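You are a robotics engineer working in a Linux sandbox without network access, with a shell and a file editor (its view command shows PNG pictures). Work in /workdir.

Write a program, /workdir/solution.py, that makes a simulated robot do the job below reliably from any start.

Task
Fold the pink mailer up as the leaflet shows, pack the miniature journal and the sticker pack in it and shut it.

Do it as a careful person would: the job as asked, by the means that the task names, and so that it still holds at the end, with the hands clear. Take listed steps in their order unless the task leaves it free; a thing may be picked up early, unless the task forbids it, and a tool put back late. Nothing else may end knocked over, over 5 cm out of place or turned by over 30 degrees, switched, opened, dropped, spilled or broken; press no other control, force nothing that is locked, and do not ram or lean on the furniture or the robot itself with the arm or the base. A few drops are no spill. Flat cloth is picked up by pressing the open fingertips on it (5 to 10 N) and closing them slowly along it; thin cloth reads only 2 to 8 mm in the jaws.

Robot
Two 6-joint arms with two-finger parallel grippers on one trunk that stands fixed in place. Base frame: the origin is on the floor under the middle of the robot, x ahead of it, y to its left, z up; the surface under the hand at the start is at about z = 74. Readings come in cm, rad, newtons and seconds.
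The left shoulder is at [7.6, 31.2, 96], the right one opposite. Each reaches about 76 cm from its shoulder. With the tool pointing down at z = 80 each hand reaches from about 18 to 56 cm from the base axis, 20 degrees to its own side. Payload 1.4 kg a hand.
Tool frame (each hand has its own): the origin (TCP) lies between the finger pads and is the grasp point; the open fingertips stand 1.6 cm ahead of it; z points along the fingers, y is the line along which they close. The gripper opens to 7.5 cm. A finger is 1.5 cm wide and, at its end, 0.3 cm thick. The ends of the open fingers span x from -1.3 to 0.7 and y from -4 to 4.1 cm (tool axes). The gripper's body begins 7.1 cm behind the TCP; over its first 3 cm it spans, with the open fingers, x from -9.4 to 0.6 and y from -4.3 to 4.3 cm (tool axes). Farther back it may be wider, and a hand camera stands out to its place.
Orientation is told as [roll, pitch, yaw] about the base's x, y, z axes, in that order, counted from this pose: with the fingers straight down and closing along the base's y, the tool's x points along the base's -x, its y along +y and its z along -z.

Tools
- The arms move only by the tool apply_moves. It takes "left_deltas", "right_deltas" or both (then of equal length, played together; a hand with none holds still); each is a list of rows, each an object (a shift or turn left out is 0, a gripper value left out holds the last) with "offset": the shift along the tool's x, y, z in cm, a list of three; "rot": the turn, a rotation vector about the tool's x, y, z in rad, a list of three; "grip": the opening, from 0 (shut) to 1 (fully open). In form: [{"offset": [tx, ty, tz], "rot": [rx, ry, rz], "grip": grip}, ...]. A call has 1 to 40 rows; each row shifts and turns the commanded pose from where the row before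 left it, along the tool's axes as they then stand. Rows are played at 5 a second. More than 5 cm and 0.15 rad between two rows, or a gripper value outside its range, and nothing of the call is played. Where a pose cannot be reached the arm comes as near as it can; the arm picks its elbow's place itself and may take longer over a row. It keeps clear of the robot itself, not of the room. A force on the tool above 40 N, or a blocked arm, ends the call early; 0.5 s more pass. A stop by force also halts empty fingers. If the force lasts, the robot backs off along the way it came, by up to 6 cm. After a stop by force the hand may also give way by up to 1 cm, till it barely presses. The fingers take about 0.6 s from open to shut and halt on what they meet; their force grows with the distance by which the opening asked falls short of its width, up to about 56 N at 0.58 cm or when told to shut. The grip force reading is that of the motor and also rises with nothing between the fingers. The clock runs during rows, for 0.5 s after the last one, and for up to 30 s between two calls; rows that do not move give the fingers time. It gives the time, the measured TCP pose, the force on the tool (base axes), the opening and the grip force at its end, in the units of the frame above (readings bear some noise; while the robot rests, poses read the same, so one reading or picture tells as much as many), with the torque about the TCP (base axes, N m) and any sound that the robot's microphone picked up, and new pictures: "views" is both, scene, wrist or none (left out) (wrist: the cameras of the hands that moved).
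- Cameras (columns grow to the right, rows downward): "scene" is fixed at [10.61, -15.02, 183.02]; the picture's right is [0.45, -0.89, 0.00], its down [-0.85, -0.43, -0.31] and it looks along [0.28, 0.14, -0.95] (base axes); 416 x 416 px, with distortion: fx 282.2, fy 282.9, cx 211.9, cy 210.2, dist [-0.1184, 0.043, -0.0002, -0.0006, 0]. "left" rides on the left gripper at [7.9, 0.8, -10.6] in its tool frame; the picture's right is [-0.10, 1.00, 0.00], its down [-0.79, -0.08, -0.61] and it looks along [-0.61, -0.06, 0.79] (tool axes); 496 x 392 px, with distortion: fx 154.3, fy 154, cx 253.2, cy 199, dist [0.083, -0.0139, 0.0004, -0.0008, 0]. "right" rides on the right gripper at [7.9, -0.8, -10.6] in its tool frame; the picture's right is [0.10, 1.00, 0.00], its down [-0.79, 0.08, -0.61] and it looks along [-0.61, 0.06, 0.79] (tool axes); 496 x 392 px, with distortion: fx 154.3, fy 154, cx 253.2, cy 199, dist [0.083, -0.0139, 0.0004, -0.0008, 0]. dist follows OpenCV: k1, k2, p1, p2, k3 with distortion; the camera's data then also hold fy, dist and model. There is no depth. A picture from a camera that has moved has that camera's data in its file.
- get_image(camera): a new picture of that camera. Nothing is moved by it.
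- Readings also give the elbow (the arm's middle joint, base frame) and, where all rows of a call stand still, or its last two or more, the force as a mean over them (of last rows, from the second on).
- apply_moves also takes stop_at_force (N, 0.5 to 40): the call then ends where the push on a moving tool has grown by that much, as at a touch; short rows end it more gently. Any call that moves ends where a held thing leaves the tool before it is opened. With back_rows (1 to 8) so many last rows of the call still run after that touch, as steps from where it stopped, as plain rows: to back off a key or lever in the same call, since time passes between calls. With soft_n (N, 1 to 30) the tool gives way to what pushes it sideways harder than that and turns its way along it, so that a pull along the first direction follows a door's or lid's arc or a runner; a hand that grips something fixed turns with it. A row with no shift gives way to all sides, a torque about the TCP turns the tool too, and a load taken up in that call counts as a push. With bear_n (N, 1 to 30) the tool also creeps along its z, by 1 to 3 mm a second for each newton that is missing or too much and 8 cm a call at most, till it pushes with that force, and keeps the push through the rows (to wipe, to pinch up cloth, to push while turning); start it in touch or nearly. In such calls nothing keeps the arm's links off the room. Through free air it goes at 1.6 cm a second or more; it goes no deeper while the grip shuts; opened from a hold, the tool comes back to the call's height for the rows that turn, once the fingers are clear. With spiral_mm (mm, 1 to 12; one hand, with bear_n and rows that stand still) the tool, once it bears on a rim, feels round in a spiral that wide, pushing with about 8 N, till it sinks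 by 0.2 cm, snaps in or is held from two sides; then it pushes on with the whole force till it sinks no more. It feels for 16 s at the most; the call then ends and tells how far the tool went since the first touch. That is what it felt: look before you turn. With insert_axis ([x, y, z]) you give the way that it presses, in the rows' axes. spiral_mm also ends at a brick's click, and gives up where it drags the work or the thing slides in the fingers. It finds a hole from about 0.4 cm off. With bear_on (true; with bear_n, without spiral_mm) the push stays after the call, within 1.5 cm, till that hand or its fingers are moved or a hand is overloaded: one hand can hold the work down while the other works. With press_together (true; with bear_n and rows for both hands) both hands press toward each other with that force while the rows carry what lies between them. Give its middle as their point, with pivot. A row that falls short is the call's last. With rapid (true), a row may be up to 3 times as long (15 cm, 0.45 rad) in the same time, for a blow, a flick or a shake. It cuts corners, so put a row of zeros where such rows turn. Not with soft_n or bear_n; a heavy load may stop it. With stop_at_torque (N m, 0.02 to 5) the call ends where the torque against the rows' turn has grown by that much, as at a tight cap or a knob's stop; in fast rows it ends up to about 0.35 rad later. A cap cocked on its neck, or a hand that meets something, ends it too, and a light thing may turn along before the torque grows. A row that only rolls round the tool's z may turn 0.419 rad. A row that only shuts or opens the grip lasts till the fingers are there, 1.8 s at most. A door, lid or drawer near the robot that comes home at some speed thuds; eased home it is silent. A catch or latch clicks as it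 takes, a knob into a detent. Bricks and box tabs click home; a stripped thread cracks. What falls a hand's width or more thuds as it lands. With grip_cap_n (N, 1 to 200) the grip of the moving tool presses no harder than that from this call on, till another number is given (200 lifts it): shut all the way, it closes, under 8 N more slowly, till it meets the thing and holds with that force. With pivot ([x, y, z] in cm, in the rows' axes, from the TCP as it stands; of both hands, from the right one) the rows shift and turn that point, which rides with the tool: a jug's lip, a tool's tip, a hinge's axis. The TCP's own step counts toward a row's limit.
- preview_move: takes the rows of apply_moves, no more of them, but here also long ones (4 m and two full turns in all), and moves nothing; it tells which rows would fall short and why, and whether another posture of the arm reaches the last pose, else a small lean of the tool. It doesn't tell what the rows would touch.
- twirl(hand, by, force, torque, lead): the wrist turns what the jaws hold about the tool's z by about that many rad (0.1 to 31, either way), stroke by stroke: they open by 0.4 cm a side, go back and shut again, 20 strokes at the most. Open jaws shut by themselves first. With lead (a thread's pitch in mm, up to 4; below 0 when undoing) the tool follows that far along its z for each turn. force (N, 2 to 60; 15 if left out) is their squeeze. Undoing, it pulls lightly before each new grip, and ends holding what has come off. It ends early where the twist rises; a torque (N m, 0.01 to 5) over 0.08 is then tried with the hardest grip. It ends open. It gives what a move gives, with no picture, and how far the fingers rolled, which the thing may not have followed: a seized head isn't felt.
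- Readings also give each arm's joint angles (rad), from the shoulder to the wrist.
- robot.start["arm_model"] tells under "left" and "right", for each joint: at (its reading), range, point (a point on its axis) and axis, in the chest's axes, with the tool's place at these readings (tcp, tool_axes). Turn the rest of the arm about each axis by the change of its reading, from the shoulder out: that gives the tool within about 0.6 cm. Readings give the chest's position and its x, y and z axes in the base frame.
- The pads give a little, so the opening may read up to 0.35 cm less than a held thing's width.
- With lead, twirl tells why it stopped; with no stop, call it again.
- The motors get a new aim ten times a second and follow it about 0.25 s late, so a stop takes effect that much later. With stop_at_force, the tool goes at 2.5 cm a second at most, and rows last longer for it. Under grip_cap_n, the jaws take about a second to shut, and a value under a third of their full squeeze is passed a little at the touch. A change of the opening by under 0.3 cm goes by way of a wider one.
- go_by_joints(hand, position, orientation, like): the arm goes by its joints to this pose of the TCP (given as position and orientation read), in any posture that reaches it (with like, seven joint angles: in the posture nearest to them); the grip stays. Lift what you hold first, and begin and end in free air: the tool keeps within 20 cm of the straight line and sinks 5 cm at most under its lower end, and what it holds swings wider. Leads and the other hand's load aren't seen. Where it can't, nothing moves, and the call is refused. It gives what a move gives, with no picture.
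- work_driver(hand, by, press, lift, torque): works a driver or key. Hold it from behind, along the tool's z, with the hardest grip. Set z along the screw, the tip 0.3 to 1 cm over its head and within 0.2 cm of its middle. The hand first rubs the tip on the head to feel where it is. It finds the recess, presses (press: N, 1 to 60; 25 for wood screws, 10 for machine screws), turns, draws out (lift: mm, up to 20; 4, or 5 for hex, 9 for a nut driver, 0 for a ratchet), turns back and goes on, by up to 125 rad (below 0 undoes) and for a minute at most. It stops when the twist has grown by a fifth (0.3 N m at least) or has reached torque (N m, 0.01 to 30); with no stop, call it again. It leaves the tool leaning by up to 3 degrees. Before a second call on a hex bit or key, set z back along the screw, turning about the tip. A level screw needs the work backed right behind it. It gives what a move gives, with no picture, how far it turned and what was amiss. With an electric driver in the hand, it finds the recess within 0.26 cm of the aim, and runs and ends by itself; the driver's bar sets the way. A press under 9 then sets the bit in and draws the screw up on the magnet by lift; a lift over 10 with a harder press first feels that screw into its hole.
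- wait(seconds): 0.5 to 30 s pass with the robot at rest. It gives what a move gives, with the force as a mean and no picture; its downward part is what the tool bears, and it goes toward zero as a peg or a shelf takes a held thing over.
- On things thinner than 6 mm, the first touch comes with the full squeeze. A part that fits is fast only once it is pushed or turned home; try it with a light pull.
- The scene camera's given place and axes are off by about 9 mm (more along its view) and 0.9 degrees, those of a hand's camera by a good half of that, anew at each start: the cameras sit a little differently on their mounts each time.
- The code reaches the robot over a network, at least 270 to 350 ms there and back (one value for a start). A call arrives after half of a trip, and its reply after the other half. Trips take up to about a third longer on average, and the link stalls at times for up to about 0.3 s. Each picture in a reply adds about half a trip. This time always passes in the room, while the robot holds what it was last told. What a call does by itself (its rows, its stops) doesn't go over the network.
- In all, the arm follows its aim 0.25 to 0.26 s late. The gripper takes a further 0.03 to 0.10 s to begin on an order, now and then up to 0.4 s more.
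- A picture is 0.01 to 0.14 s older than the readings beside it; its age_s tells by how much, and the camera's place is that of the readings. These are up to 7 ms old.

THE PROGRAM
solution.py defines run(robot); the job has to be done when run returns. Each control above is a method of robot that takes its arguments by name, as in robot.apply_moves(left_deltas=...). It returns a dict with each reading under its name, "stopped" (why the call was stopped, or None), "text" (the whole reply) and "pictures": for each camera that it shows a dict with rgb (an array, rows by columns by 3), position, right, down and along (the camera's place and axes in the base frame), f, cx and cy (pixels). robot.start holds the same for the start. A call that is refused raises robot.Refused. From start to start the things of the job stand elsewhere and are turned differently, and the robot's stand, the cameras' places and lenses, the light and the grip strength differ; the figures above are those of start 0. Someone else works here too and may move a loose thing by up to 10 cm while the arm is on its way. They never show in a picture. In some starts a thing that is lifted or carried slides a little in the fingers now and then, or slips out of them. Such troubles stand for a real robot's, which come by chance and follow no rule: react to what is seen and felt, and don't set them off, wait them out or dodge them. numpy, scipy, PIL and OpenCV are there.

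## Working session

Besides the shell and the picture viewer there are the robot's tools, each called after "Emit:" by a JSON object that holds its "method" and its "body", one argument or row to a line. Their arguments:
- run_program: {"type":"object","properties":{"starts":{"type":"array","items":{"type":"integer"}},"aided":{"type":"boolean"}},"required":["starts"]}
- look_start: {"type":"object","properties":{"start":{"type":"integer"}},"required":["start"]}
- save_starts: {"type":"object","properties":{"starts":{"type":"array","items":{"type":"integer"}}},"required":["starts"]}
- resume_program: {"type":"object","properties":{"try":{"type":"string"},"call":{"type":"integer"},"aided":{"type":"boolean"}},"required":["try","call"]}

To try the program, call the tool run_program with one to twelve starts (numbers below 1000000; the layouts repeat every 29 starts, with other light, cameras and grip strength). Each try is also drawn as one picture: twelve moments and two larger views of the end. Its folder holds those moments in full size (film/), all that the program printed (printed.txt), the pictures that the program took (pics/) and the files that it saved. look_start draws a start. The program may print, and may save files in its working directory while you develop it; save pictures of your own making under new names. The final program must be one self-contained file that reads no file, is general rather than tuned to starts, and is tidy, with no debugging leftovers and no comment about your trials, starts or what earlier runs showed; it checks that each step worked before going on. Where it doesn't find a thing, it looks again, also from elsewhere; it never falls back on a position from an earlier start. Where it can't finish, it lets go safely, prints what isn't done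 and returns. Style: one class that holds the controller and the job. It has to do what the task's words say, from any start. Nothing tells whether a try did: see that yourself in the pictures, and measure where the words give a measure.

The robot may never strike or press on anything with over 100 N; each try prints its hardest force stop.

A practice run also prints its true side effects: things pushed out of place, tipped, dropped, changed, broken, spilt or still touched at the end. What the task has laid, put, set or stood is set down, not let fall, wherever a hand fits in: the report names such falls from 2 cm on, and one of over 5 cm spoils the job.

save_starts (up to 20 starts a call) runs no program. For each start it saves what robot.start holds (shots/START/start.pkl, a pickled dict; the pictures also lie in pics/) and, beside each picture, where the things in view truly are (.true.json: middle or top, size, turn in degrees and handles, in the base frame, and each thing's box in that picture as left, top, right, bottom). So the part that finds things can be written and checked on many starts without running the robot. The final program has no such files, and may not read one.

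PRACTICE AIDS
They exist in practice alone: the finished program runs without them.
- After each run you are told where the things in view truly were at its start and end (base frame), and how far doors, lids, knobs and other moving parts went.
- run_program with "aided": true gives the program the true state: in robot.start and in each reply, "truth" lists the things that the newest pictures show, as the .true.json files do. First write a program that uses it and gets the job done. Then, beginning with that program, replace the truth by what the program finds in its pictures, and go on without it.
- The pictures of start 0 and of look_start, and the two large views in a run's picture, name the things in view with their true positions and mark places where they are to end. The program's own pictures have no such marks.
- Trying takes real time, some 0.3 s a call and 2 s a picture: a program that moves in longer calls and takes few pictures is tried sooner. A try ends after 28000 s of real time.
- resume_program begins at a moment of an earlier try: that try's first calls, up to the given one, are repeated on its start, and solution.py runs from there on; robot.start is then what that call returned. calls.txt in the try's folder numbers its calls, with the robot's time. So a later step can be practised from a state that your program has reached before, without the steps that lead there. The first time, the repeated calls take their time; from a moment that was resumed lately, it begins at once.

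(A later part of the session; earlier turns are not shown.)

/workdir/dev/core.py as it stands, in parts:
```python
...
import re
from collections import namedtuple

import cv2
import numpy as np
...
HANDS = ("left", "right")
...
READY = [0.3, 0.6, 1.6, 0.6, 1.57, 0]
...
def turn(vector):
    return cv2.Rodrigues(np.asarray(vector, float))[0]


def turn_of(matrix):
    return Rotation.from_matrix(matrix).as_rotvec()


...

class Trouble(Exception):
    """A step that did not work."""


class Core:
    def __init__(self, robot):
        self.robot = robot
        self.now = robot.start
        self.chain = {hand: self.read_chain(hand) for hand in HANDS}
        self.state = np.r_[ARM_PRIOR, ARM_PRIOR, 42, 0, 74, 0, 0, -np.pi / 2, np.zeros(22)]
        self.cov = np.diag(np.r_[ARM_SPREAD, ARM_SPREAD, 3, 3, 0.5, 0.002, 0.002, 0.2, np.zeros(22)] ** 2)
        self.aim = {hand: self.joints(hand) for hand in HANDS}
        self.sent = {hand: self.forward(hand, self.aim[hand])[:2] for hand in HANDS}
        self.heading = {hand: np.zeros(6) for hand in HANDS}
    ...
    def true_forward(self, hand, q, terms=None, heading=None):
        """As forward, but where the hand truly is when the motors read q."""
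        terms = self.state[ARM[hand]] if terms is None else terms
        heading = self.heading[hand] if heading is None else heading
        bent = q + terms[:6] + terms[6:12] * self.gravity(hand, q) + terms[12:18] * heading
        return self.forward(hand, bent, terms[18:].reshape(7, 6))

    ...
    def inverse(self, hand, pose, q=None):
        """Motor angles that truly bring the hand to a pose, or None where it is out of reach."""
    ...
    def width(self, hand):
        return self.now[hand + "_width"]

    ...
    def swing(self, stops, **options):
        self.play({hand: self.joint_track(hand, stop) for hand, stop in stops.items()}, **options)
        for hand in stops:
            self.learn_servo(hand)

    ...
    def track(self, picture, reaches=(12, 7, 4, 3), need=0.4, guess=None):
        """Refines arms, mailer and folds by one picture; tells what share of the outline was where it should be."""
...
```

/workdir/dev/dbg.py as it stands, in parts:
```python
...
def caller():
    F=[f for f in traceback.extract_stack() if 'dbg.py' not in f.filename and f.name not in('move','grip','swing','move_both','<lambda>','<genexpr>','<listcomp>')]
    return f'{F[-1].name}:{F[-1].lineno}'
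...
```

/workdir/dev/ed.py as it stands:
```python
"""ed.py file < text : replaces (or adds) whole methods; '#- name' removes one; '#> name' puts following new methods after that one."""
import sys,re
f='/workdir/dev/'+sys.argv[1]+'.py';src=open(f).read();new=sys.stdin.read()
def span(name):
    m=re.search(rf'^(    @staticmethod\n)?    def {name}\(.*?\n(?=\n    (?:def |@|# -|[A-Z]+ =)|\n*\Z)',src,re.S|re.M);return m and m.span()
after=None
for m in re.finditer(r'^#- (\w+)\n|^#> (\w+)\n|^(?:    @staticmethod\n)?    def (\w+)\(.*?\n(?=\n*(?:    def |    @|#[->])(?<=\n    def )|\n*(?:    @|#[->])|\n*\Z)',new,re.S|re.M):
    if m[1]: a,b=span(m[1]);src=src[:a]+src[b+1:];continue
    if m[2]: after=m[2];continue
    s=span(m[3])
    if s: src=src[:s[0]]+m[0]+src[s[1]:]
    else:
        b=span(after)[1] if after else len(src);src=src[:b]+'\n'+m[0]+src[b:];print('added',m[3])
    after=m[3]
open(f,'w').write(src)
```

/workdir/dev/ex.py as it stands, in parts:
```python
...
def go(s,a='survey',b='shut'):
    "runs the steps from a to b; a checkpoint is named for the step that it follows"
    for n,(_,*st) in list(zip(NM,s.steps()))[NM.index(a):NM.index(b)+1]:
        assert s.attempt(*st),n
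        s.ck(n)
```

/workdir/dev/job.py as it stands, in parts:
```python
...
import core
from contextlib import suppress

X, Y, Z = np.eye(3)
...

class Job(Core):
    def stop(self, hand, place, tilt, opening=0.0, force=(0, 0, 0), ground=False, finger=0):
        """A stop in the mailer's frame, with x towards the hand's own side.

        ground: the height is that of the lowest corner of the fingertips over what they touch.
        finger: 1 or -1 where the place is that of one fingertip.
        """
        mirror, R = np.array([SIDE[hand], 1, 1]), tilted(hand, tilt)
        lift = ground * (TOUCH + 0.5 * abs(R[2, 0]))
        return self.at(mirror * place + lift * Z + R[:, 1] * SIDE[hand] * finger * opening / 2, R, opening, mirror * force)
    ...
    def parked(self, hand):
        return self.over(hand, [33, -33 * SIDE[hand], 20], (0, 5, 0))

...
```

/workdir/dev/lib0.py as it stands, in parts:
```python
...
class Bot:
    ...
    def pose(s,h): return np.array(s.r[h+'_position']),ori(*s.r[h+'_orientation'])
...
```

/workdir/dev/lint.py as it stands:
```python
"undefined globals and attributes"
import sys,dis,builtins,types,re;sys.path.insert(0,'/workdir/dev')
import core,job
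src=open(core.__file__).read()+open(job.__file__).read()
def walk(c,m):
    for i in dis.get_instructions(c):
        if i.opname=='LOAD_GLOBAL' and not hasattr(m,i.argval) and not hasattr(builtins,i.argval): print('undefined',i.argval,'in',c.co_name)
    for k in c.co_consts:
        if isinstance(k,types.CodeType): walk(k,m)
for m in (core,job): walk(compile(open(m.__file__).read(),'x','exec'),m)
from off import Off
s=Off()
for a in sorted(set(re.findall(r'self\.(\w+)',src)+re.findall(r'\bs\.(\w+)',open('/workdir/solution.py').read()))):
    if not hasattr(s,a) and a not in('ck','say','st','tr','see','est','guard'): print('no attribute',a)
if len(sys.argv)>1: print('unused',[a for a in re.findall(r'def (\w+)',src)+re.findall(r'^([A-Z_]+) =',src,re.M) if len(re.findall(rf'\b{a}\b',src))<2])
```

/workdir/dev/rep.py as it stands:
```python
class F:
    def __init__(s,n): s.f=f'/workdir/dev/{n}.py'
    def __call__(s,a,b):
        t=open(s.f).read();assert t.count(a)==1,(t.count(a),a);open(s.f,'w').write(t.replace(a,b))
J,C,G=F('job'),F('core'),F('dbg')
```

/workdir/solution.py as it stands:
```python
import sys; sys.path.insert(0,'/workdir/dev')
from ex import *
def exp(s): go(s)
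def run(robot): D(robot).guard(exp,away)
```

```bash
cd /workdir; python3 dev/ed.py core <<'E'
#> inverse
    def posture(self, hand, pose, q):
        """Motor angles for a pose; at the end of its reach the arm gives up some of the tool's rotation."""
        def misses(q):
            tip, R, _, _ = self.true_forward(hand, q, heading=np.zeros(6))
            return np.r_[tip - pose[0], 2 * turn_of(R @ pose[1].T)]

        exact = self.inverse(hand, pose, q)
        if exact is not None:
            return exact
        low, high = self.chain[hand]["range"].T + [[0.06, 0.06, 0.25, 0.06, 0.06, 0.06], [-0.06] * 6]
        nearest = least_squares(misses, np.clip(q, low, high), bounds=(low, high), max_nfev=30)
        if nearest.cost > 0.3:
            raise Trouble(f"the {hand} hand cannot reach {np.round(pose[0], 1)}")
        return nearest.x
E
cd dev; python3 - <<'E'
from rep import *
C("""                    q = self.inverse(hand, (old.place + shift * u, old.axes @ turn(twist * u)), track[-1][0] if track else None)
                    if q is None:
                        raise Trouble(f"the {hand} hand cannot reach {np.round(stop.place, 1)}")
""","""                    q = self.posture(hand, (old.place + shift * u, old.axes @ turn(twist * u)), track[-1][0] if track else self.aim[hand])
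""")
C("""            goal = self.inverse(hand, stop, READY)
        if goal is None:
            raise Trouble(f"the {hand} hand cannot reach {np.round(stop.place, 1)}")
""","""            goal = self.posture(hand, stop, READY)
""")
J("((23.8, 0.55, 3), (20.1, 0.55, 3), (19.6, 2, 3), (19.4, 3, 1.5), (19.4, 3, 0))","((24.5, 0.55, 6), (20.1, 0.55, 6), (19.6, 2, 4), (19.4, 3, 1.5), (19.4, 3, 0))")
J("""        if self.carrying == hand and self.width(hand) > 2:
""","""        if self.width(hand) > max(4, self.opening[hand] + 1):
""")
J("""    def attempt(self, step, *arguments):
""",'''    def do_job(self):
        """Takes the steps in their order, and tells what is left if one of them cannot be done."""
        steps = self.steps()
        while steps and self.attempt(*steps[0][1:]):
            del steps[0]
        with suppress(Trouble, self.robot.Refused):
            self.swing({hand: self.parked(hand) for hand in HANDS})
        print("Not done: " + "; ".join(step[0] for step in steps) + "." if steps else "The mailer is folded, packed and shut.")

    def attempt(self, step, *arguments):
''')
G("""        def withdraw(s):
""","""        def posture(s,h,p,q):
            r=Base.posture(s,h,p,q)
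            if s.inverse(h,p,q) is None: s.say('NEAREST',caller(),h,V(p[0]),V(r,2),round(np.degrees(np.linalg.norm(M.turn_of(s.true_forward(h,r)[1]@p[1].T)))))
            return r
        def withdraw(s):
""")
E
cat > build.py <<'E'
"""Merges core.py and job.py into solution.py."""
import re
core,job=open('/workdir/dev/core.py').read(),open('/workdir/dev/job.py').read()
chead,cbody=core.split('class Core:\n');jhead,jbody=job.split('class Job(Core):\n')
jhead=jhead.split('from contextlib import suppress\n')[1]
cconst,cfun=chead.split('\n\ndef ',1);jconst,jfun=jhead.split('\n\ndef ',1)
cfun,trouble=cfun.split('class Trouble')
cconst=cconst.replace('from collections import namedtuple\n','from collections import namedtuple\nfrom contextlib import suppress\n')
out=cconst+jconst+'\n\ndef '+cfun+'def '+jfun+'class Trouble'+trouble+'class MailerPacker:\n    """The controller of both arms and their cameras, and the job."""\n\n'+cbody+'\n    # ---------------------------------------------------------------- the job\n\n'+jbody+'\n\ndef run(robot):\n    MailerPacker(robot).do_job()\n'
open('/workdir/solution.py','w').write(out);print(out.count('\n'),'lines')
E
cd ..; python3 dev/lint.py; python3 dev/build.py; python3 -c "import solution"; dev/F <<E
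def exp(s): go(s)
E
nproc; free -g
```

```text
added posture
1609 lines
2
               total        used        free      shared  buff/cache   available
Mem:               3           0           3           0           0           3
Swap:              0           0           0
```

Emit:
{"method": "run_program", "body": {
  "starts": [3,5,0,4,6,9,2,7],
  "aided": true
}}

```text
start 3: the program ran to its end; ended at 1385 s after 570 calls; force stops 0; side effects: none; picture: runs/090_start3/film.png
truly, at the start (base frame, cm): pink mailer middle [48.2, -3.1, 74.1], turned -8.0 degrees; miniature journal middle [41.0, 36.3, 74.9], turned -58.0 degrees; pink mailer inside top [48.3, -2.7, 74.3], turned -8.0 degrees; sticker pack middle [58.6, -33.9, 74.8], turned -29.0 degrees; pink mailer left back ear middle [37.5, 7.3, 74.1], turned to 0.0 degrees (shut 90.0, open 0.0); pink mailer left lid wing middle [40.1, 15.9, 74.1], turned to 0.0 degrees (shut 90.0, open 0.0); pink mailer left inner wall middle [29.1, -0.3, 74.1], turned to -0.0 degrees (shut 90.0, open 0.0); pink mailer left wall top middle [32.3, -0.8, 74.1], turned to -0.0 degrees (shut 90.0, open 0.0); pink mailer left outer wall middle [35.6, -1.3, 74.1], turned to -0.0 degrees (shut 90.0, open 0.0); pink mailer lid middle [50.8, 14.2, 74.1], turned to -0.0 degrees (shut 90.0, open 0.0); pink mailer back wall middle [49.5, 5.6, 74.1], turned to -0.0 degrees (shut 90.0, open 0.0); pink mailer tuck flap middle [52.0, 22.5, 74.1], turned to -0.0 degrees (shut 90.0, open 0.0); pink mailer left front ear middle [35.0, -10.0, 74.1], turned to -0.0 degrees (shut 90.0, open 0.0); pink mailer front wall middle [46.9, -11.9, 74.1], turned to 0.0 degrees (shut 90.0, open 0.0); pink mailer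 right lid wing middle [61.6, 12.7, 74.1], turned to 0.0 degrees (shut 90.0, open 0.0); pink mailer right back ear middle [61.5, 3.7, 74.1], turned to 0.0 degrees (shut 90.0, open 0.0)
truly, at the end (base frame, cm): pink mailer middle [36.4, -5.5, 74.1], turned -64.0 degrees; miniature journal middle [35.6, -1.5, 75.2], turned -67.0 degrees; pink mailer right front ear middle [37.7, -15.5, 76.9], turned to 89.5 degrees (shut 90.0, open 0.0); pink mailer right lid wing middle [39.9, -13.4, 81.6], turned to 93.2 degrees (shut 90.0, open 0.0); pink mailer tuck flap middle [30.8, -8.2, 85.7], turned to 53.0 degrees (shut 90.0, open 0.0); pink mailer right wall top middle [40.6, -14.1, 80.1], turned to 85.3 degrees (shut 90.0, open 0.0); pink mailer right outer wall middle [40.7, -14.4, 77.1], turned to 89.6 degrees (shut 90.0, open 0.0); pink mailer right inner wall middle [40.4, -13.7, 77.2], turned to 94.0 degrees (shut 90.0, open 0.0); pink mailer front wall middle [31.1, -8.1, 77.1], turned to 91.3 degrees (shut 90.0, open 0.0); pink mailer lid middle [37.3, -5.1, 83.3], turned to 54.2 degrees (shut 90.0, open 0.0); pink mailer left wall top middle [32.1, 3.0, 80.1], turned to 77.9 degrees (shut 90.0, open 0.0); pink mailer left lid wing middle [32.3, 2.0, 81.6], turned to 93.2 degrees (shut 90.0, open 0.0); pink mailer left outer wall middle [32.0, 3.3, 77.1], turned to 89.7 degrees (shut 90.0, open 0.0); pink mailer left inner wall middle [32.3, 2.7, 77.3], turned to 101.3 degrees (shut 90.0, open 0.0)
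truly, parts that move: pink mailer left back ear turns from 90 (shut) to 0 (open) degrees: 0 at the start, -10.3 to 161.9 on the way, 89.5 at the end; pink mailer left lid wing turns from 90 (shut) to 0 (open) degrees: 0 at the start, 0 to 158.9 on the way, 93.2 at the end; pink mailer left inner wall turns from 90 (shut) to 0 (open) degrees: -0 at the start, -0.8 to 111.7 on the way, 101.3 at the end; pink mailer left wall top turns from 90 (shut) to 0 (open) degrees: -0 at the start, -0 to 82.9 on the way, 77.9 at the end; pink mailer left outer wall turns from 90 (shut) to 0 (open) degrees: -0 at the start, -0.1 to 90.4 on the way, 89.7 at the end; pink mailer lid turns from 90 (shut) to 0 (open) degrees: -0 at the start, -15.7 to 86.9 on the way, 54.2 at the end; pink mailer back wall turns from 90 (shut) to 0 (open) degrees: -0 at the start, -0.6 to 110.6 on the way, 91.3 at the end; pink mailer tuck flap turns from 90 (shut) to 0 (open) degrees: -0 at the start, -0 to 117.7 on the way, 53 at the end
Trouble: the lid panel seems to stand at only 56 degrees.
Trouble: the lid panel seems to stand at only 55 degrees.
Trouble: the lid panel seems to stand at only 54 degrees.
Trouble: the lid panel seems to stand at only 54 degrees.

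start 5: the program ran to its end; ended at 1127 s after 455 calls; force stops 0; side effects: none; picture: runs/090_start5/film.png
truly, at the start (base frame, cm): pink mailer middle [46.8, 11.4, 74.1], turned -126.0 degrees; miniature journal middle [48.4, 36.7, 74.9], turned 79.0 degrees; pink mailer inside top [47.2, 11.2, 74.3], turned -126.0 degrees; sticker pack middle [68.3, -16.5, 74.8], turned 175.0 degrees; pink mailer left front ear middle [46.8, 26.3, 74.1], turned to -0.0 degrees (shut 90.0, open 0.0); pink mailer right inner wall middle [35.6, -4.3, 74.1], turned to 0.0 degrees (shut 90.0, open 0.0); pink mailer front wall middle [39.7, 16.6, 74.1], turned to 0.0 degrees (shut 90.0, open 0.0)
truly, at the end (base frame, cm): pink mailer left wall top middle [39.7, 9.5, 80.1], turned to 85.7 degrees (shut 90.0, open 0.0); pink mailer right wall top middle [40.2, -9.5, 80.1], turned to 89.6 degrees (shut 90.0, open 0.0); pink mailer left outer wall middle [39.7, 9.8, 77.1], turned to 89.5 degrees (shut 90.0, open 0.0); pink mailer left inner wall middle [39.7, 9.1, 77.2], turned to 93.6 degrees (shut 90.0, open 0.0); pink mailer right outer wall middle [40.2, -9.9, 77.1], turned to 89.5 degrees (shut 90.0, open 0.0); pink mailer left lid wing middle [39.8, 8.5, 77.6], turned to 94.2 degrees (shut 90.0, open 0.0); pink mailer right inner wall middle [40.2, -9.2, 77.2], turned to 89.7 degrees (shut 90.0, open 0.0)
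truly, parts that move: pink mailer left front ear turns from 90 (shut) to 0 (open) degrees: -0 at the start, -17.6 to 138.8 on the way, 89.5 at the end; pink mailer right inner wall turns from 90 (shut) to 0 (open) degrees: 0 at the start, 0 to 111.8 on the way, 89.7 at the end; pink mailer front wall turns from 90 (shut) to 0 (open) degrees: 0 at the start, -0.1 to 142.7 on the way, 89.1 at the end; pink mailer left outer wall turns from 90 (shut) to 0 (open) degrees: -0 at the start, -0.4 to 90.4 on the way, 89.5 at the end; pink mailer left wall top turns from 90 (shut) to 0 (open) degrees: 0 at the start, 0 to 88.7 on the way, 85.7 at the end; pink mailer left inner wall turns from 90 (shut) to 0 (open) degrees: 0 at the start, 0 to 111.8 on the way, 93.6 at the end; pink mailer right front ear turns from 90 (shut) to 0 (open) degrees: -0 at the start, -17.6 to 138.6 on the way, 89.5 at the end; pink mailer right wall top turns from 90 (shut) to 0 (open) degrees: 0 at the start, 0 to 92.1 on the way, 89.6 at the end

start 0: the program ran to its end; ended at 1090 s after 430 calls; force stops 0; side effects: none; picture: runs/090_start0/film.png
truly, at the start (base frame, cm): pink mailer middle [35.0, 1.2, 74.1], turned -55.0 degrees; miniature journal middle [53.3, 29.2, 74.9], turned 120.0 degrees; pink mailer inside top [35.3, 1.4, 74.3], turned -55.0 degrees; sticker pack middle [38.1, -25.6, 74.8], turned -54.0 degrees; pink mailer left inner wall middle [24.0, 17.0, 74.1], turned to 0.0 degrees (shut 90.0, open 0.0); pink mailer right front ear middle [34.7, -13.8, 74.1], turned to -0.0 degrees (shut 90.0, open 0.0); pink mailer left lid wing middle [43.3, 20.1, 74.1], turned to 0.0 degrees (shut 90.0, open 0.0); pink mailer left back ear middle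 [35.2, 16.1, 74.1], turned to 0.0 degrees (shut 90.0, open 0.0); pink mailer left wall top middle [25.8, 14.4, 74.1], turned to 0.0 degrees (shut 90.0, open 0.0); pink mailer right inner wall middle [46.0, -14.7, 74.1], turned to 0.0 degrees (shut 90.0, open 0.0); pink mailer left outer wall middle [27.7, 11.7, 74.1], turned to -0.0 degrees (shut 90.0, open 0.0)
truly, at the end (base frame, cm): pink mailer right wall top middle [37.7, -9.8, 80.1], turned to 86.7 degrees (shut 90.0, open 0.0); pink mailer left wall top middle [36.8, 9.2, 80.1], turned to 79.0 degrees (shut 90.0, open 0.0); pink mailer right outer wall middle [37.7, -10.2, 77.1], turned to 89.5 degrees (shut 90.0, open 0.0); pink mailer left front ear middle [33.4, 9.0, 77.1], turned to 89.5 degrees (shut 90.0, open 0.0); pink mailer right inner wall middle [37.6, -9.5, 77.2], turned to 92.6 degrees (shut 90.0, open 0.0); pink mailer left outer wall middle [36.7, 9.5, 77.1], turned to 89.6 degrees (shut 90.0, open 0.0); pink mailer left inner wall middle [36.8, 8.8, 77.3], turned to 100.2 degrees (shut 90.0, open 0.0)
truly, parts that move: pink mailer left inner wall turns from 90 (shut) to 0 (open) degrees: 0 at the start, 0 to 111 on the way, 100.2 at the end; pink mailer right front ear turns from 90 (shut) to 0 (open) degrees: -0 at the start, -9.9 to 137.3 on the way, 89.5 at the end; pink mailer left lid wing turns from 90 (shut) to 0 (open) degrees: 0 at the start, 0 to 164.5 on the way, 97.1 at the end; pink mailer left back ear turns from 90 (shut) to 0 (open) degrees: 0 at the start, -11.5 to 157.7 on the way, 89.5 at the end; pink mailer left wall top turns from 90 (shut) to 0 (open) degrees: 0 at the start, 0 to 82.3 on the way, 79 at the end; pink mailer right inner wall turns from 90 (shut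) to 0 (open) degrees: 0 at the start, 0 to 112.4 on the way, 92.6 at the end; pink mailer left outer wall turns from 90 (shut) to 0 (open) degrees: -0 at the start, -0 to 90.4 on the way, 89.6 at the end; pink mailer right wall top turns from 90 (shut) to 0 (open) degrees: 0 at the start, 0 to 89.7 on the way, 86.7 at the end

start 4: the program ran to its end; ended at 1086 s after 444 calls; force stops 0; side effects: none; picture: runs/090_start4/film.png
truly, at the start (base frame, cm): pink mailer middle [38.5, -7.6, 74.1], turned -89.0 degrees; miniature journal middle [32.6, 30.4, 74.9], turned 143.0 degrees; pink mailer inside top [38.9, -7.6, 74.3], turned -89.0 degrees; sticker pack middle [36.0, -39.8, 74.8], turned 162.0 degrees; pink mailer left front ear middle [29.6, 4.4, 74.1], turned to -0.0 degrees (shut 90.0, open 0.0); pink mailer left outer wall middle [38.3, 5.2, 74.1], turned to -0.0 degrees (shut 90.0, open 0.0); pink mailer left wall top middle [38.3, 8.5, 74.1], turned to 0.0 degrees (shut 90.0, open 0.0); pink mailer left inner wall middle [38.2, 11.7, 74.1], turned to 0.0 degrees (shut 90.0, open 0.0); pink mailer front wall middle [29.6, -7.7, 74.1], turned to 0.0 degrees (shut 90.0, open 0.0); pink mailer right front ear middle [29.9, -19.8, 74.1], turned to -0.0 degrees (shut 90.0, open 0.0); pink mailer right outer wall middle [38.6, -20.4, 74.1], turned to -0.0 degrees (shut 90.0, open 0.0); pink mailer left back ear middle [47.0, 4.6, 74.1], turned to 0.0 degrees (shut 90.0, open 0.0); pink mailer right wall top middle [38.6, -23.7, 74.1], turned to 0.0 degrees (shut 90.0, open 0.0); pink mailer right inner wall middle [38.7, -26.9, 74.1], turned to 0.0 degrees (shut 90.0, open 0.0); pink mailer back wall middle [47.3, -7.5, 74.1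], turned to -0.0 degrees (shut 90.0, open 0.0); pink mailer right back ear middle [47.3, -19.6, 74.1], turned to 0.0 degrees (shut 90.0, open 0.0)
truly, at the end (base frame, cm): pink mailer right wall top middle [37.7, -10.7, 80.1], turned to 88.5 degrees (shut 90.0, open 0.0); pink mailer left wall top middle [38.2, 8.3, 80.1], turned to 82.0 degrees (shut 90.0, open 0.0); pink mailer right outer wall middle [37.7, -11.1, 77.1], turned to 89.5 degrees (shut 90.0, open 0.0); pink mailer right inner wall middle [37.7, -10.3, 77.2], turned to 90.8 degrees (shut 90.0, open 0.0); pink mailer left outer wall middle [38.2, 8.6, 77.1], turned to 89.6 degrees (shut 90.0, open 0.0)
truly, parts that move: pink mailer left front ear turns from 90 (shut) to 0 (open) degrees: -0 at the start, -14.5 to 138.3 on the way, 89.5 at the end; pink mailer left outer wall turns from 90 (shut) to 0 (open) degrees: -0 at the start, -0.3 to 90.4 on the way, 89.6 at the end; pink mailer left wall top turns from 90 (shut) to 0 (open) degrees: 0 at the start, 0 to 85.7 on the way, 82 at the end; pink mailer left inner wall turns from 90 (shut) to 0 (open) degrees: 0 at the start, 0 to 111.7 on the way, 97.3 at the end; pink mailer front wall turns from 90 (shut) to 0 (open) degrees: 0 at the start, 0 to 141.7 on the way, 89.1 at the end; pink mailer right front ear turns from 90 (shut) to 0 (open) degrees: -0 at the start, -14.5 to 138.7 on the way, 89.5 at the end; pink mailer right outer wall turns from 90 (shut) to 0 (open) degrees: -0 at the start, -0.1 to 90.5 on the way, 89.5 at the end; pink mailer left back ear turns from 90 (shut) to 0 (open) degrees: 0 at the start, -10.8 to 165.1 on the way, 89.5 at the end

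start 6: the program ran to its end; ended at 1326 s after 541 calls; force stops 0; side effects: none; picture: runs/090_start6/film.png
truly, at the start (base frame, cm): pink mailer middle [43.9, 9.0, 74.1], turned -65.0 degrees; miniature journal middle [36.8, 37.6, 74.9], turned 145.0 degrees; pink mailer inside top [44.3, 9.2, 74.3], turned -65.0 degrees; sticker pack middle [56.2, -26.7, 74.8], turned 17.0 degrees; pink mailer right front ear middle [41.0, -5.6, 74.1], turned to -0.0 degrees (shut 90.0, open 0.0); pink mailer front wall middle [35.9, 5.3, 74.1], turned to 0.0 degrees (shut 90.0, open 0.0); pink mailer left wall top middle [37.2, 23.6, 74.1], turned to 0.0 degrees (shut 90.0, open 0.0); pink mailer left inner wall middle [35.9, 26.6, 74.1], turned to 0.0 degrees (shut 90.0, open 0.0); pink mailer left front ear middle [30.9, 16.4, 74.1], turned to -0.0 degrees (shut 90.0, open 0.0); pink mailer left outer wall middle [38.6, 20.6, 74.1], turned to -0.0 degrees (shut 90.0, open 0.0); pink mailer right outer wall middle [49.2, -2.6, 74.1], turned to -0.0 degrees (shut 90.0, open 0.0); pink mailer right wall top middle [50.6, -5.6, 74.1], turned to 0.0 degrees (shut 90.0, open 0.0); pink mailer right inner wall middle [51.9, -8.6, 74.1], turned to 0.0 degrees (shut 90.0, open 0.0); pink mailer left back ear middle [46.8, 23.6, 74.1], turned to 0.0 degrees (shut 90.0, open 0.0); pink mailer right back ear middle [56.9, 1.6, 74.1], turned to 0.0 degrees (shut 90.0, open 0.0); pink mailer back wall middle [52.0, 12.7, 74.1], turned to -0.0 degrees (shut 90.0, open 0.0)
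truly, at the end (base frame, cm): pink mailer middle [36.2, -5.0, 74.1], turned -66.0 degrees; miniature journal middle [35.7, -1.6, 75.2], turned 113.0 degrees; pink mailer right front ear middle [37.0, -15.0, 76.9], turned to 89.5 degrees (shut 90.0, open 0.0); pink mailer right lid wing middle [39.3, -12.7, 81.6], turned to 101.2 degrees (shut 90.0, open 0.0); pink mailer right wall top middle [40.0, -13.8, 80.1], turned to 90.3 degrees (shut 90.0, open 0.0); pink mailer tuck flap middle [30.5, -7.5, 85.8], turned to 49.6 degrees (shut 90.0, open 0.0); pink mailer right outer wall middle [40.1, -14.1, 77.1], turned to 89.5 degrees (shut 90.0, open 0.0); pink mailer right inner wall middle [39.9, -13.4, 77.1], turned to 89.0 degrees (shut 90.0, open 0.0); pink mailer front wall middle [30.9, -7.4, 77.1], turned to 91.3 degrees (shut 90.0, open 0.0); pink mailer lid middle [37.1, -4.6, 83.3], turned to 54.3 degrees (shut 90.0, open 0.0); pink mailer left wall top middle [32.4, 3.7, 80.1], turned to 81.2 degrees (shut 90.0, open 0.0); pink mailer left lid wing middle [32.6, 2.6, 81.6], turned to 96.9 degrees (shut 90.0, open 0.0); pink mailer left outer wall middle [32.3, 4.0, 77.1], turned to 89.6 degrees (shut 90.0, open 0.0); pink mailer left inner wall middle [32.6, 3.4, 77.3], turned to 98.0 degrees (shut 90.0, open 0.0)
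truly, parts that move: pink mailer right front ear turns from 90 (shut) to 0 (open) degrees: -0 at the start, -12.1 to 139.3 on the way, 89.5 at the end; pink mailer front wall turns from 90 (shut) to 0 (open) degrees: 0 at the start, 0 to 140.6 on the way, 91.3 at the end; pink mailer left wall top turns from 90 (shut) to 0 (open) degrees: 0 at the start, 0 to 84.2 on the way, 81.2 at the end; pink mailer left inner wall turns from 90 (shut) to 0 (open) degrees: 0 at the start, 0 to 111.5 on the way, 98 at the end; pink mailer left front ear turns from 90 (shut) to 0 (open) degrees: -0 at the start, -12.1 to 139 on the way, 89.5 at the end; pink mailer left outer wall turns from 90 (shut) to 0 (open) degrees: -0 at the start, -0 to 90.4 on the way, 89.6 at the end; pink mailer right outer wall turns from 90 (shut) to 0 (open) degrees: -0 at the start, -0.1 to 90.5 on the way, 89.5 at the end; pink mailer right wall top turns from 90 (shut) to 0 (open) degrees: 0 at the start, 0 to 91.4 on the way, 90.3 at the end
Trouble: the lid panel seems to stand at only 57 degrees.
Trouble: the lid panel seems to stand at only 54 degrees.
Trouble: the lid panel seems to stand at only 56 degrees.
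Trouble: the lid panel seems to stand at only 56 degrees.

start 9: the program ran to its end; ended at 1405 s after 560 calls; force stops 0; side effects: mailer on the floor; picture: runs/090_start9/film.png
truly, at the start (base frame, cm): pink mailer middle [48.7, -9.7, 74.1], turned -124.0 degrees; miniature journal middle [43.1, 18.1, 74.9], turned 102.0 degrees; pink mailer inside top [49.0, -9.9, 74.3], turned -124.0 degrees; sticker pack middle [43.5, -37.1, 74.8], turned -142.0 degrees; pink mailer front wall middle [41.4, -4.7, 74.1], turned to 0.0 degrees (shut 90.0, open 0.0); pink mailer right front ear middle [34.7, -14.8, 74.1], turned to -0.0 degrees (shut 90.0, open 0.0); pink mailer right wall top middle [39.7, -23.0, 74.1], turned to 0.0 degrees (shut 90.0, open 0.0); pink mailer right inner wall middle [37.9, -25.7, 74.1], turned to 0.0 degrees (shut 90.0, open 0.0); pink mailer right outer wall middle [41.5, -20.3, 74.1], turned to -0.0 degrees (shut 90.0, open 0.0); pink mailer left front ear middle [48.2, 5.3, 74.1], turned to -0.0 degrees (shut 90.0, open 0.0); pink mailer right back ear middle [49.1, -24.6, 74.1], turned to 0.0 degrees (shut 90.0, open 0.0); pink mailer left outer wall middle [55.8, 1.0, 74.1], turned to -0.0 degrees (shut 90.0, open 0.0); pink mailer left wall top middle [57.7, 3.7, 74.1], turned to 0.0 degrees (shut 90.0, open 0.0); pink mailer back wall middle [56.0, -14.6, 74.1], turned to -0.0 degrees (shut 90.0, open 0.0); pink mailer left inner wall middle [59.5, 6.4, 74.1], turned to 0.0 degrees (shut 90.0, open 0.0); pink mailer right lid wing middle [57.2, -28.6, 74.1], turned to 0.0 degrees (shut 90.0, open 0.0)
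truly, at the end (base frame, cm): 
truly, parts that move: pink mailer front wall turns from 90 (shut) to 0 (open) degrees: 0 at the start, -0.1 to 141.1 on the way, 91.3 at the end; pink mailer right front ear turns from 90 (shut) to 0 (open) degrees: -0 at the start, -13.1 to 139.7 on the way, 89.5 at the end; pink mailer right wall top turns from 90 (shut) to 0 (open) degrees: 0 at the start, 0 to 90.6 on the way, 88.8 at the end; pink mailer right inner wall turns from 90 (shut) to 0 (open) degrees: 0 at the start, 0 to 109.5 on the way, 90.4 at the end; pink mailer right outer wall turns from 90 (shut) to 0 (open) degrees: -0 at the start, -0.1 to 90.5 on the way, 89.5 at the end; pink mailer left front ear turns from 90 (shut) to 0 (open) degrees: -0 at the start, -13.1 to 139.3 on the way, 89.5 at the end; pink mailer right back ear turns from 90 (shut) to 0 (open) degrees: 0 at the start, -9.6 to 165.6 on the way, 89.5 at the end; pink mailer left outer wall turns from 90 (shut) to 0 (open) degrees: -0 at the start, -0.3 to 90.4 on the way, 89.6 at the end
Trouble: the lid panel seems to stand at only 56 degrees.
Trouble: the lid panel seems to stand at only 55 degrees.
Trouble: the lid panel seems to stand at only 56 degrees.
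Trouble: the mailer does not look as it should.

start 2: the program ran to its end; ended at 1096 s after 456 calls; force stops 0; side effects: none; picture: runs/090_start2/film.png
truly, at the start (base frame, cm): pink mailer middle [40.0, -1.1, 74.1], turned 38.0 degrees; miniature journal middle [44.2, 32.2, 74.9], turned 25.0 degrees; pink mailer inside top [39.7, -0.8, 74.3], turned 38.0 degrees; sticker pack middle [52.2, -24.7, 74.8], turned -94.0 degrees; pink mailer right lid wing middle [37.8, 19.5, 74.1], turned to 0.0 degrees (shut 90.0, open 0.0); pink mailer tuck flap middle [24.2, 19.4, 74.1], turned to -0.0 degrees (shut 90.0, open 0.0); pink mailer left front ear middle [35.7, -15.4, 74.1], turned to -0.0 degrees (shut 90.0, open 0.0); pink mailer left inner wall middle [24.7, -12.9, 74.1], turned to 0.0 degrees (shut 90.0, open 0.0); pink mailer left wall top middle [27.2, -10.9, 74.1], turned to 0.0 degrees (shut 90.0, open 0.0); pink mailer left outer wall middle [29.8, -8.9, 74.1], turned to -0.0 degrees (shut 90.0, open 0.0); pink mailer lid middle [29.3, 12.8, 74.1], turned to -0.0 degrees (shut 90.0, open 0.0)
truly, at the end (base frame, cm): pink mailer left wall top middle [37.0, 8.2, 80.1], turned to 76.3 degrees (shut 90.0, open 0.0); pink mailer right wall top middle [36.3, -10.8, 80.1], turned to 88.1 degrees (shut 90.0, open 0.0); pink mailer left outer wall middle [37.0, 8.5, 77.1], turned to 89.7 degrees (shut 90.0, open 0.0); pink mailer left inner wall middle [37.0, 7.8, 77.3], turned to 102.8 degrees (shut 90.0, open 0.0); pink mailer right outer wall middle [36.3, -11.2, 77.1], turned to 89.5 degrees (shut 90.0, open 0.0); pink mailer right inner wall middle [36.3, -10.4, 77.2], turned to 91.2 degrees (shut 90.0, open 0.0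); pink mailer right lid wing middle [36.3, -9.7, 77.7], turned to 98.3 degrees (shut 90.0, open 0.0)
truly, parts that move: pink mailer right lid wing turns from 90 (shut) to 0 (open) degrees: 0 at the start, 0 to 166.6 on the way, 98.3 at the end; pink mailer tuck flap turns from 90 (shut) to 0 (open) degrees: -0 at the start, -0 to 116.3 on the way, 88.6 at the end; pink mailer left front ear turns from 90 (shut) to 0 (open) degrees: -0 at the start, -14.1 to 139 on the way, 89.5 at the end; pink mailer left inner wall turns from 90 (shut) to 0 (open) degrees: 0 at the start, 0 to 111.1 on the way, 102.8 at the end; pink mailer left wall top turns from 90 (shut) to 0 (open) degrees: 0 at the start, 0 to 80.7 on the way, 76.3 at the end; pink mailer left outer wall turns from 90 (shut) to 0 (open) degrees: -0 at the start, -0.1 to 90.5 on the way, 89.7 at the end; pink mailer lid turns from 90 (shut) to 0 (open) degrees: -0 at the start, -14.2 to 91 on the way, 91 at the end; pink mailer right back ear turns from 90 (shut) to 0 (open) degrees: 0 at the start, -10.1 to 165.5 on the way, 89.5 at the end

start 7: the program ran to its end; ended at 1129 s after 442 calls; force stops 0; side effects: none; picture: runs/090_start7/film.png
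truly, at the start (base frame, cm): pink mailer middle [50.9, 7.6, 74.1], turned 8.0 degrees; miniature journal middle [36.3, 47.4, 74.9], turned 131.0 degrees; pink mailer inside top [50.8, 8.0, 74.3], turned 8.0 degrees; sticker pack middle [39.8, -9.8, 74.8], turned 88.0 degrees; pink mailer left lid wing middle [37.6, 23.5, 74.1], turned to 0.0 degrees (shut 90.0, open 0.0); pink mailer lid middle [48.3, 25.0, 74.1], turned to -0.0 degrees (shut 90.0, open 0.0); pink mailer tuck flap middle [47.1, 33.2, 74.1], turned to -0.0 degrees (shut 90.0, open 0.0); pink mailer left back ear middle [37.7, 14.5, 74.1], turned to 0.0 degrees (shut 90.0, open 0.0); pink mailer back wall middle [49.6, 16.4, 74.1], turned to -0.0 degrees (shut 90.0, open 0.0); pink mailer left outer wall middle [38.2, 5.7, 74.1], turned to -0.0 degrees (shut 90.0, open 0.0); pink mailer left wall top middle [35.0, 5.3, 74.1], turned to 0.0 degrees (shut 90.0, open 0.0); pink mailer right lid wing middle [59.1, 26.7, 74.1], turned to 0.0 degrees (shut 90.0, open 0.0); pink mailer left inner wall middle [31.8, 4.8, 74.1], turned to 0.0 degrees (shut 90.0, open 0.0); pink mailer right back ear middle [61.6, 18.0, 74.1], turned to 0.0 degrees (shut 90.0, open 0.0); pink mailer left front ear middle [40.2, -2.8, 74.1], turned to -0.0 degrees (shut 90.0, open 0.0); pink mailer right outer wall middle [63.6, 9.5, 74.1], turned to -0.0 degrees (shut 90.0, open 0.0)
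truly, at the end (base frame, cm): pink mailer right wall top middle [38.8, -9.8, 80.1], turned to 88.3 degrees (shut 90.0, open 0.0); pink mailer left wall top middle [38.7, 9.2, 80.1], turned to 80.8 degrees (shut 90.0, open 0.0); pink mailer right outer wall middle [38.8, -10.1, 77.1], turned to 89.5 degrees (shut 90.0, open 0.0); pink mailer left outer wall middle [38.7, 9.6, 77.1], turned to 89.6 degrees (shut 90.0, open 0.0); pink mailer right inner wall middle [38.8, -9.4, 77.2], turned to 91.0 degrees (shut 90.0, open 0.0); pink mailer left inner wall middle [38.7, 8.9, 77.3], turned to 98.4 degrees (shut 90.0, open 0.0)
truly, parts that move: pink mailer left lid wing turns from 90 (shut) to 0 (open) degrees: 0 at the start, 0 to 163.6 on the way, 96.6 at the end; pink mailer lid turns from 90 (shut) to 0 (open) degrees: -0 at the start, -15.2 to 91 on the way, 91 at the end; pink mailer tuck flap turns from 90 (shut) to 0 (open) degrees: -0 at the start, -0 to 126.2 on the way, 88.6 at the end; pink mailer left back ear turns from 90 (shut) to 0 (open) degrees: 0 at the start, -8.1 to 158.6 on the way, 89.5 at the end; pink mailer back wall turns from 90 (shut) to 0 (open) degrees: -0 at the start, -0.6 to 110.4 on the way, 91.3 at the end; pink mailer left outer wall turns from 90 (shut) to 0 (open) degrees: -0 at the start, -0.3 to 90.4 on the way, 89.6 at the end; pink mailer left wall top turns from 90 (shut) to 0 (open) degrees: 0 at the start, 0 to 84 on the way, 80.8 at the end; pink mailer right lid wing turns from 90 (shut) to 0 (open) degrees: 0 at the start, 0 to 165.3 on the way, 96.5 at the end
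```

```bash
cd /workdir; dev/S "TROUBLE|EXC|BADLOOK|NEAREST|CK (shut)|TEXT.*(force|thud)" 150 | awk '!s[$2 $3 $4]++ || /==|CK/'; W=170 dev/R 090_start3 "CK wingR" "TROUBLE"
```

```text
== 090_start0
[428] CK shut t 1080.2 real 846 M(37.2 -0.3 0.1 -87.0 0.0) J(38.4 3.3 1.2 89.0 0.0) P(37.9 -3.7 1.1 -84.0 0.0) Lt=79 Li=100 Lw=97 Rw=99
== 090_start2
[454] CK shut t 1086.8 real 838 M(36.6 -1.3 0.1 -92.0 0.0) J(37.7 2.1 1.2 86.0 0.0) P(36.9 -5.1 1.1 -90.0 0.0) Lt=76 Li=103 Lw=97 Rw=98
== 090_start3
[469] TROUBLE the lid panel seems to stand at only 56 degrees ['shut_lid:850', 'check:784']
[568] EXC AssertionError('shut') ['exp:3', 'go:64']
== 090_start4
[442] CK shut t 1076.0 real 831 M(38.0 -1.2 0.1 -91.0 0.0) J(39.3 2.3 1.2 86.0 0.0) B=91 lid=91 Lt=82 Li=97 Lw=96 Rw=96
== 090_start5
[453] CK shut t 1117.6 real 815 M(40.0 0.0 0.1 -89.0 0.0) J(41.0 3.3 1.2 90.0 0.0) P(40.4 -3.3 1.1 93.0 0.0) Lw=94 Rw=96
== 090_start6
[69] NEAREST line_tracks:345 right (41.8 -42.1 82.0) (-0.11 1.09 0.94 1.48 1.87 -0.56) 0
[480] BADLOOK {'tuck': 48.0}
== 090_start7
[440] CK shut t 1119.2 real 849 M(38.7 -0.3 0.1 -90.0 0.0) J(39.8 2.9 1.2 87.0 0.0) P(39.2 -3.7 1.1 92.0 0.0) Lt=81 Li=98 Lw=97 Rw=96
== 090_start9
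[543] TEXT heard: thud, thud
[552] TROUBLE the mailer does not look as it should ['shut_lid:850', 'check:782', 'inspect:774']
[436] CK wingR t 1049.0
[437] hold_front:587 L(-5.0 -6.0 11.0) w5.04/0.0 | F=90
[438] hold_front:588 L(-5.0 -6.2 2.6) w5.04/0.1 | B=84
[439] hold_front:589 L(-4.9 -6.2 2.4) f(-1 0 2) w0.21/50.2 | P(36.3 -3.7 1.1 -89.0 0.0)
[440] hold_front:590 L(-5.0 -6.2 2.4) f(-1 0 2) w0.21/50.2
[441] hold_front:596 L(-5.0 -6.1 2.4) w0.21/50.0 | M(39.1 -0.5 0.2 -91.0 0.0) J(39.9 2.9 1.2 -94.0 0.0) P(39.4 -4.0 1.1 -90.0 0.0)
[442] hold_front:597 L(-5.2 -6.4 2.1) e(-0.2 -0.5 -0.5) f(0 0 -14) w0.21/49.6
[443] let_go:613 L(-5.8 -7.0 1.2) e(-0.8 -1.1 -1.4) f(-1 0 6) w5.00/0.0
[444] let_go:614 L(-7.9 -5.8 9.0) w5.00/0.0
[446] track glance:778 l 0.97 (39.0 0.2 0.3 -89.6) F=94~1 B=84~1 lid=1~2 tuck=63~1 Lw=97~1 Rw=97~2
[447] track glance:778 r 0.97 (38.9 -0.1 0.3 -89.9) F=94~0 B=84~1 lid=0~2 tuck=63~1 Lw=97~1 Rw=97~2
[448] shut_lid:832 L(-3.5 8.3 3.9)
[449] shut_lid:833 L(-3.6 7.2 4.1)
[450] shut_lid:836 R(16.9 1.1 22.0) w5.00/0.1 | tuck=58
[451] shut_lid:837 R(-3.1 7.8 23.9) w4.69/0.1
[452] shut_lid:838 R(-3.0 7.5 20.8) e(-0.0 0.3 0.5) w4.55/0.1 | tuck=62
[453] shut_lid:841 R(-2.9 5.7 19.2) e(0.1 -0.4 -0.3) f(0 -1 -3) w4.34/0.1 L(-3.6 6.8 4.0) | lid=9 tuck=73
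[454] shut_lid:841 R(-2.8 3.6 18.1) f(0 0 -5) w4.09/0.0 L(-3.6 6.6 4.1) | B=89 lid=13 tuck=86
[455] shut_lid:841 R(-2.8 0.5 16.3) e(0.2 0.2 0.6) f(-1 2 -6) w3.74/0.1 L(-3.5 6.4 4.1) | lid=26 tuck=96
[456] shut_lid:841 R(-2.8 -2.0 13.0) e(0.2 -0.5 -0.1) f(-1 5 -5) w3.64/0.5 L(-3.4 6.4 4.0) f(0 -2 0) | lid=48 tuck=105
[457] shut_lid:841 R(-2.8 -3.0 10.6) f(0 5 -2) w3.64/0.4 L(-3.4 6.4 4.1) f(-1 -3 0) | lid=55
[458] shut_lid:841 R(-3.0 -2.8 9.7) e(0.0 0.7 0.8) f(0 3 -3) w3.81/2.2 L(-3.4 6.4 4.1) f(-1 -3 0) | tuck=118
[459] shut_lid:843 R(-3.2 -4.6 9.4) e(-0.2 -0.4 0.2) f(0 1 -4) w3.74/1.8 | lid=65 tuck=83
[460] shut_lid:843 R(-3.2 -4.9 9.0) w3.71/0.0 | lid=73 tuck=66
[461] shut_lid:843 R(-3.1 -5.3 7.4) e(-0.1 -0.2 -0.4) f(1 0 -2) w3.71/0.3 | lid=84
[462] shut_lid:843 R(-3.0 -5.3 6.9) e(0.1 -0.1 0.3) f(-1 0 -9) w3.67/0.0 | lid=86 tuck=47
[463] shut_lid:844 L(-20.7 4.0 9.3) | tuck=44
[464] dwell
[466] shut_lid:847 R(16.0 -3.0 12.2) f(0 0 -2) | M(38.7 -1.6 0.1 -87.0 0.0) J(39.4 2.0 1.2 -90.0 0.0) P(39.3 -5.1 1.1 -85.0 0.0) lid=54
[468] track glance:778 l 0.97 (38.4 -1.1 0.3 -86.4) F=90~1 B=90~0 lid=55~1 tuck=54~1 Lw=97~1 Rw=97~2
[469] track glance:778 r 0.93 (38.4 -1.2 0.3 -86.5) F=90~1 B=89~0 lid=56~0 tuck=52~1 Lw=97~1 Rw=97~2
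[469] TROUBLE the lid panel seems to stand at only 56 degrees ['shut_lid:850', 'check:784']
```

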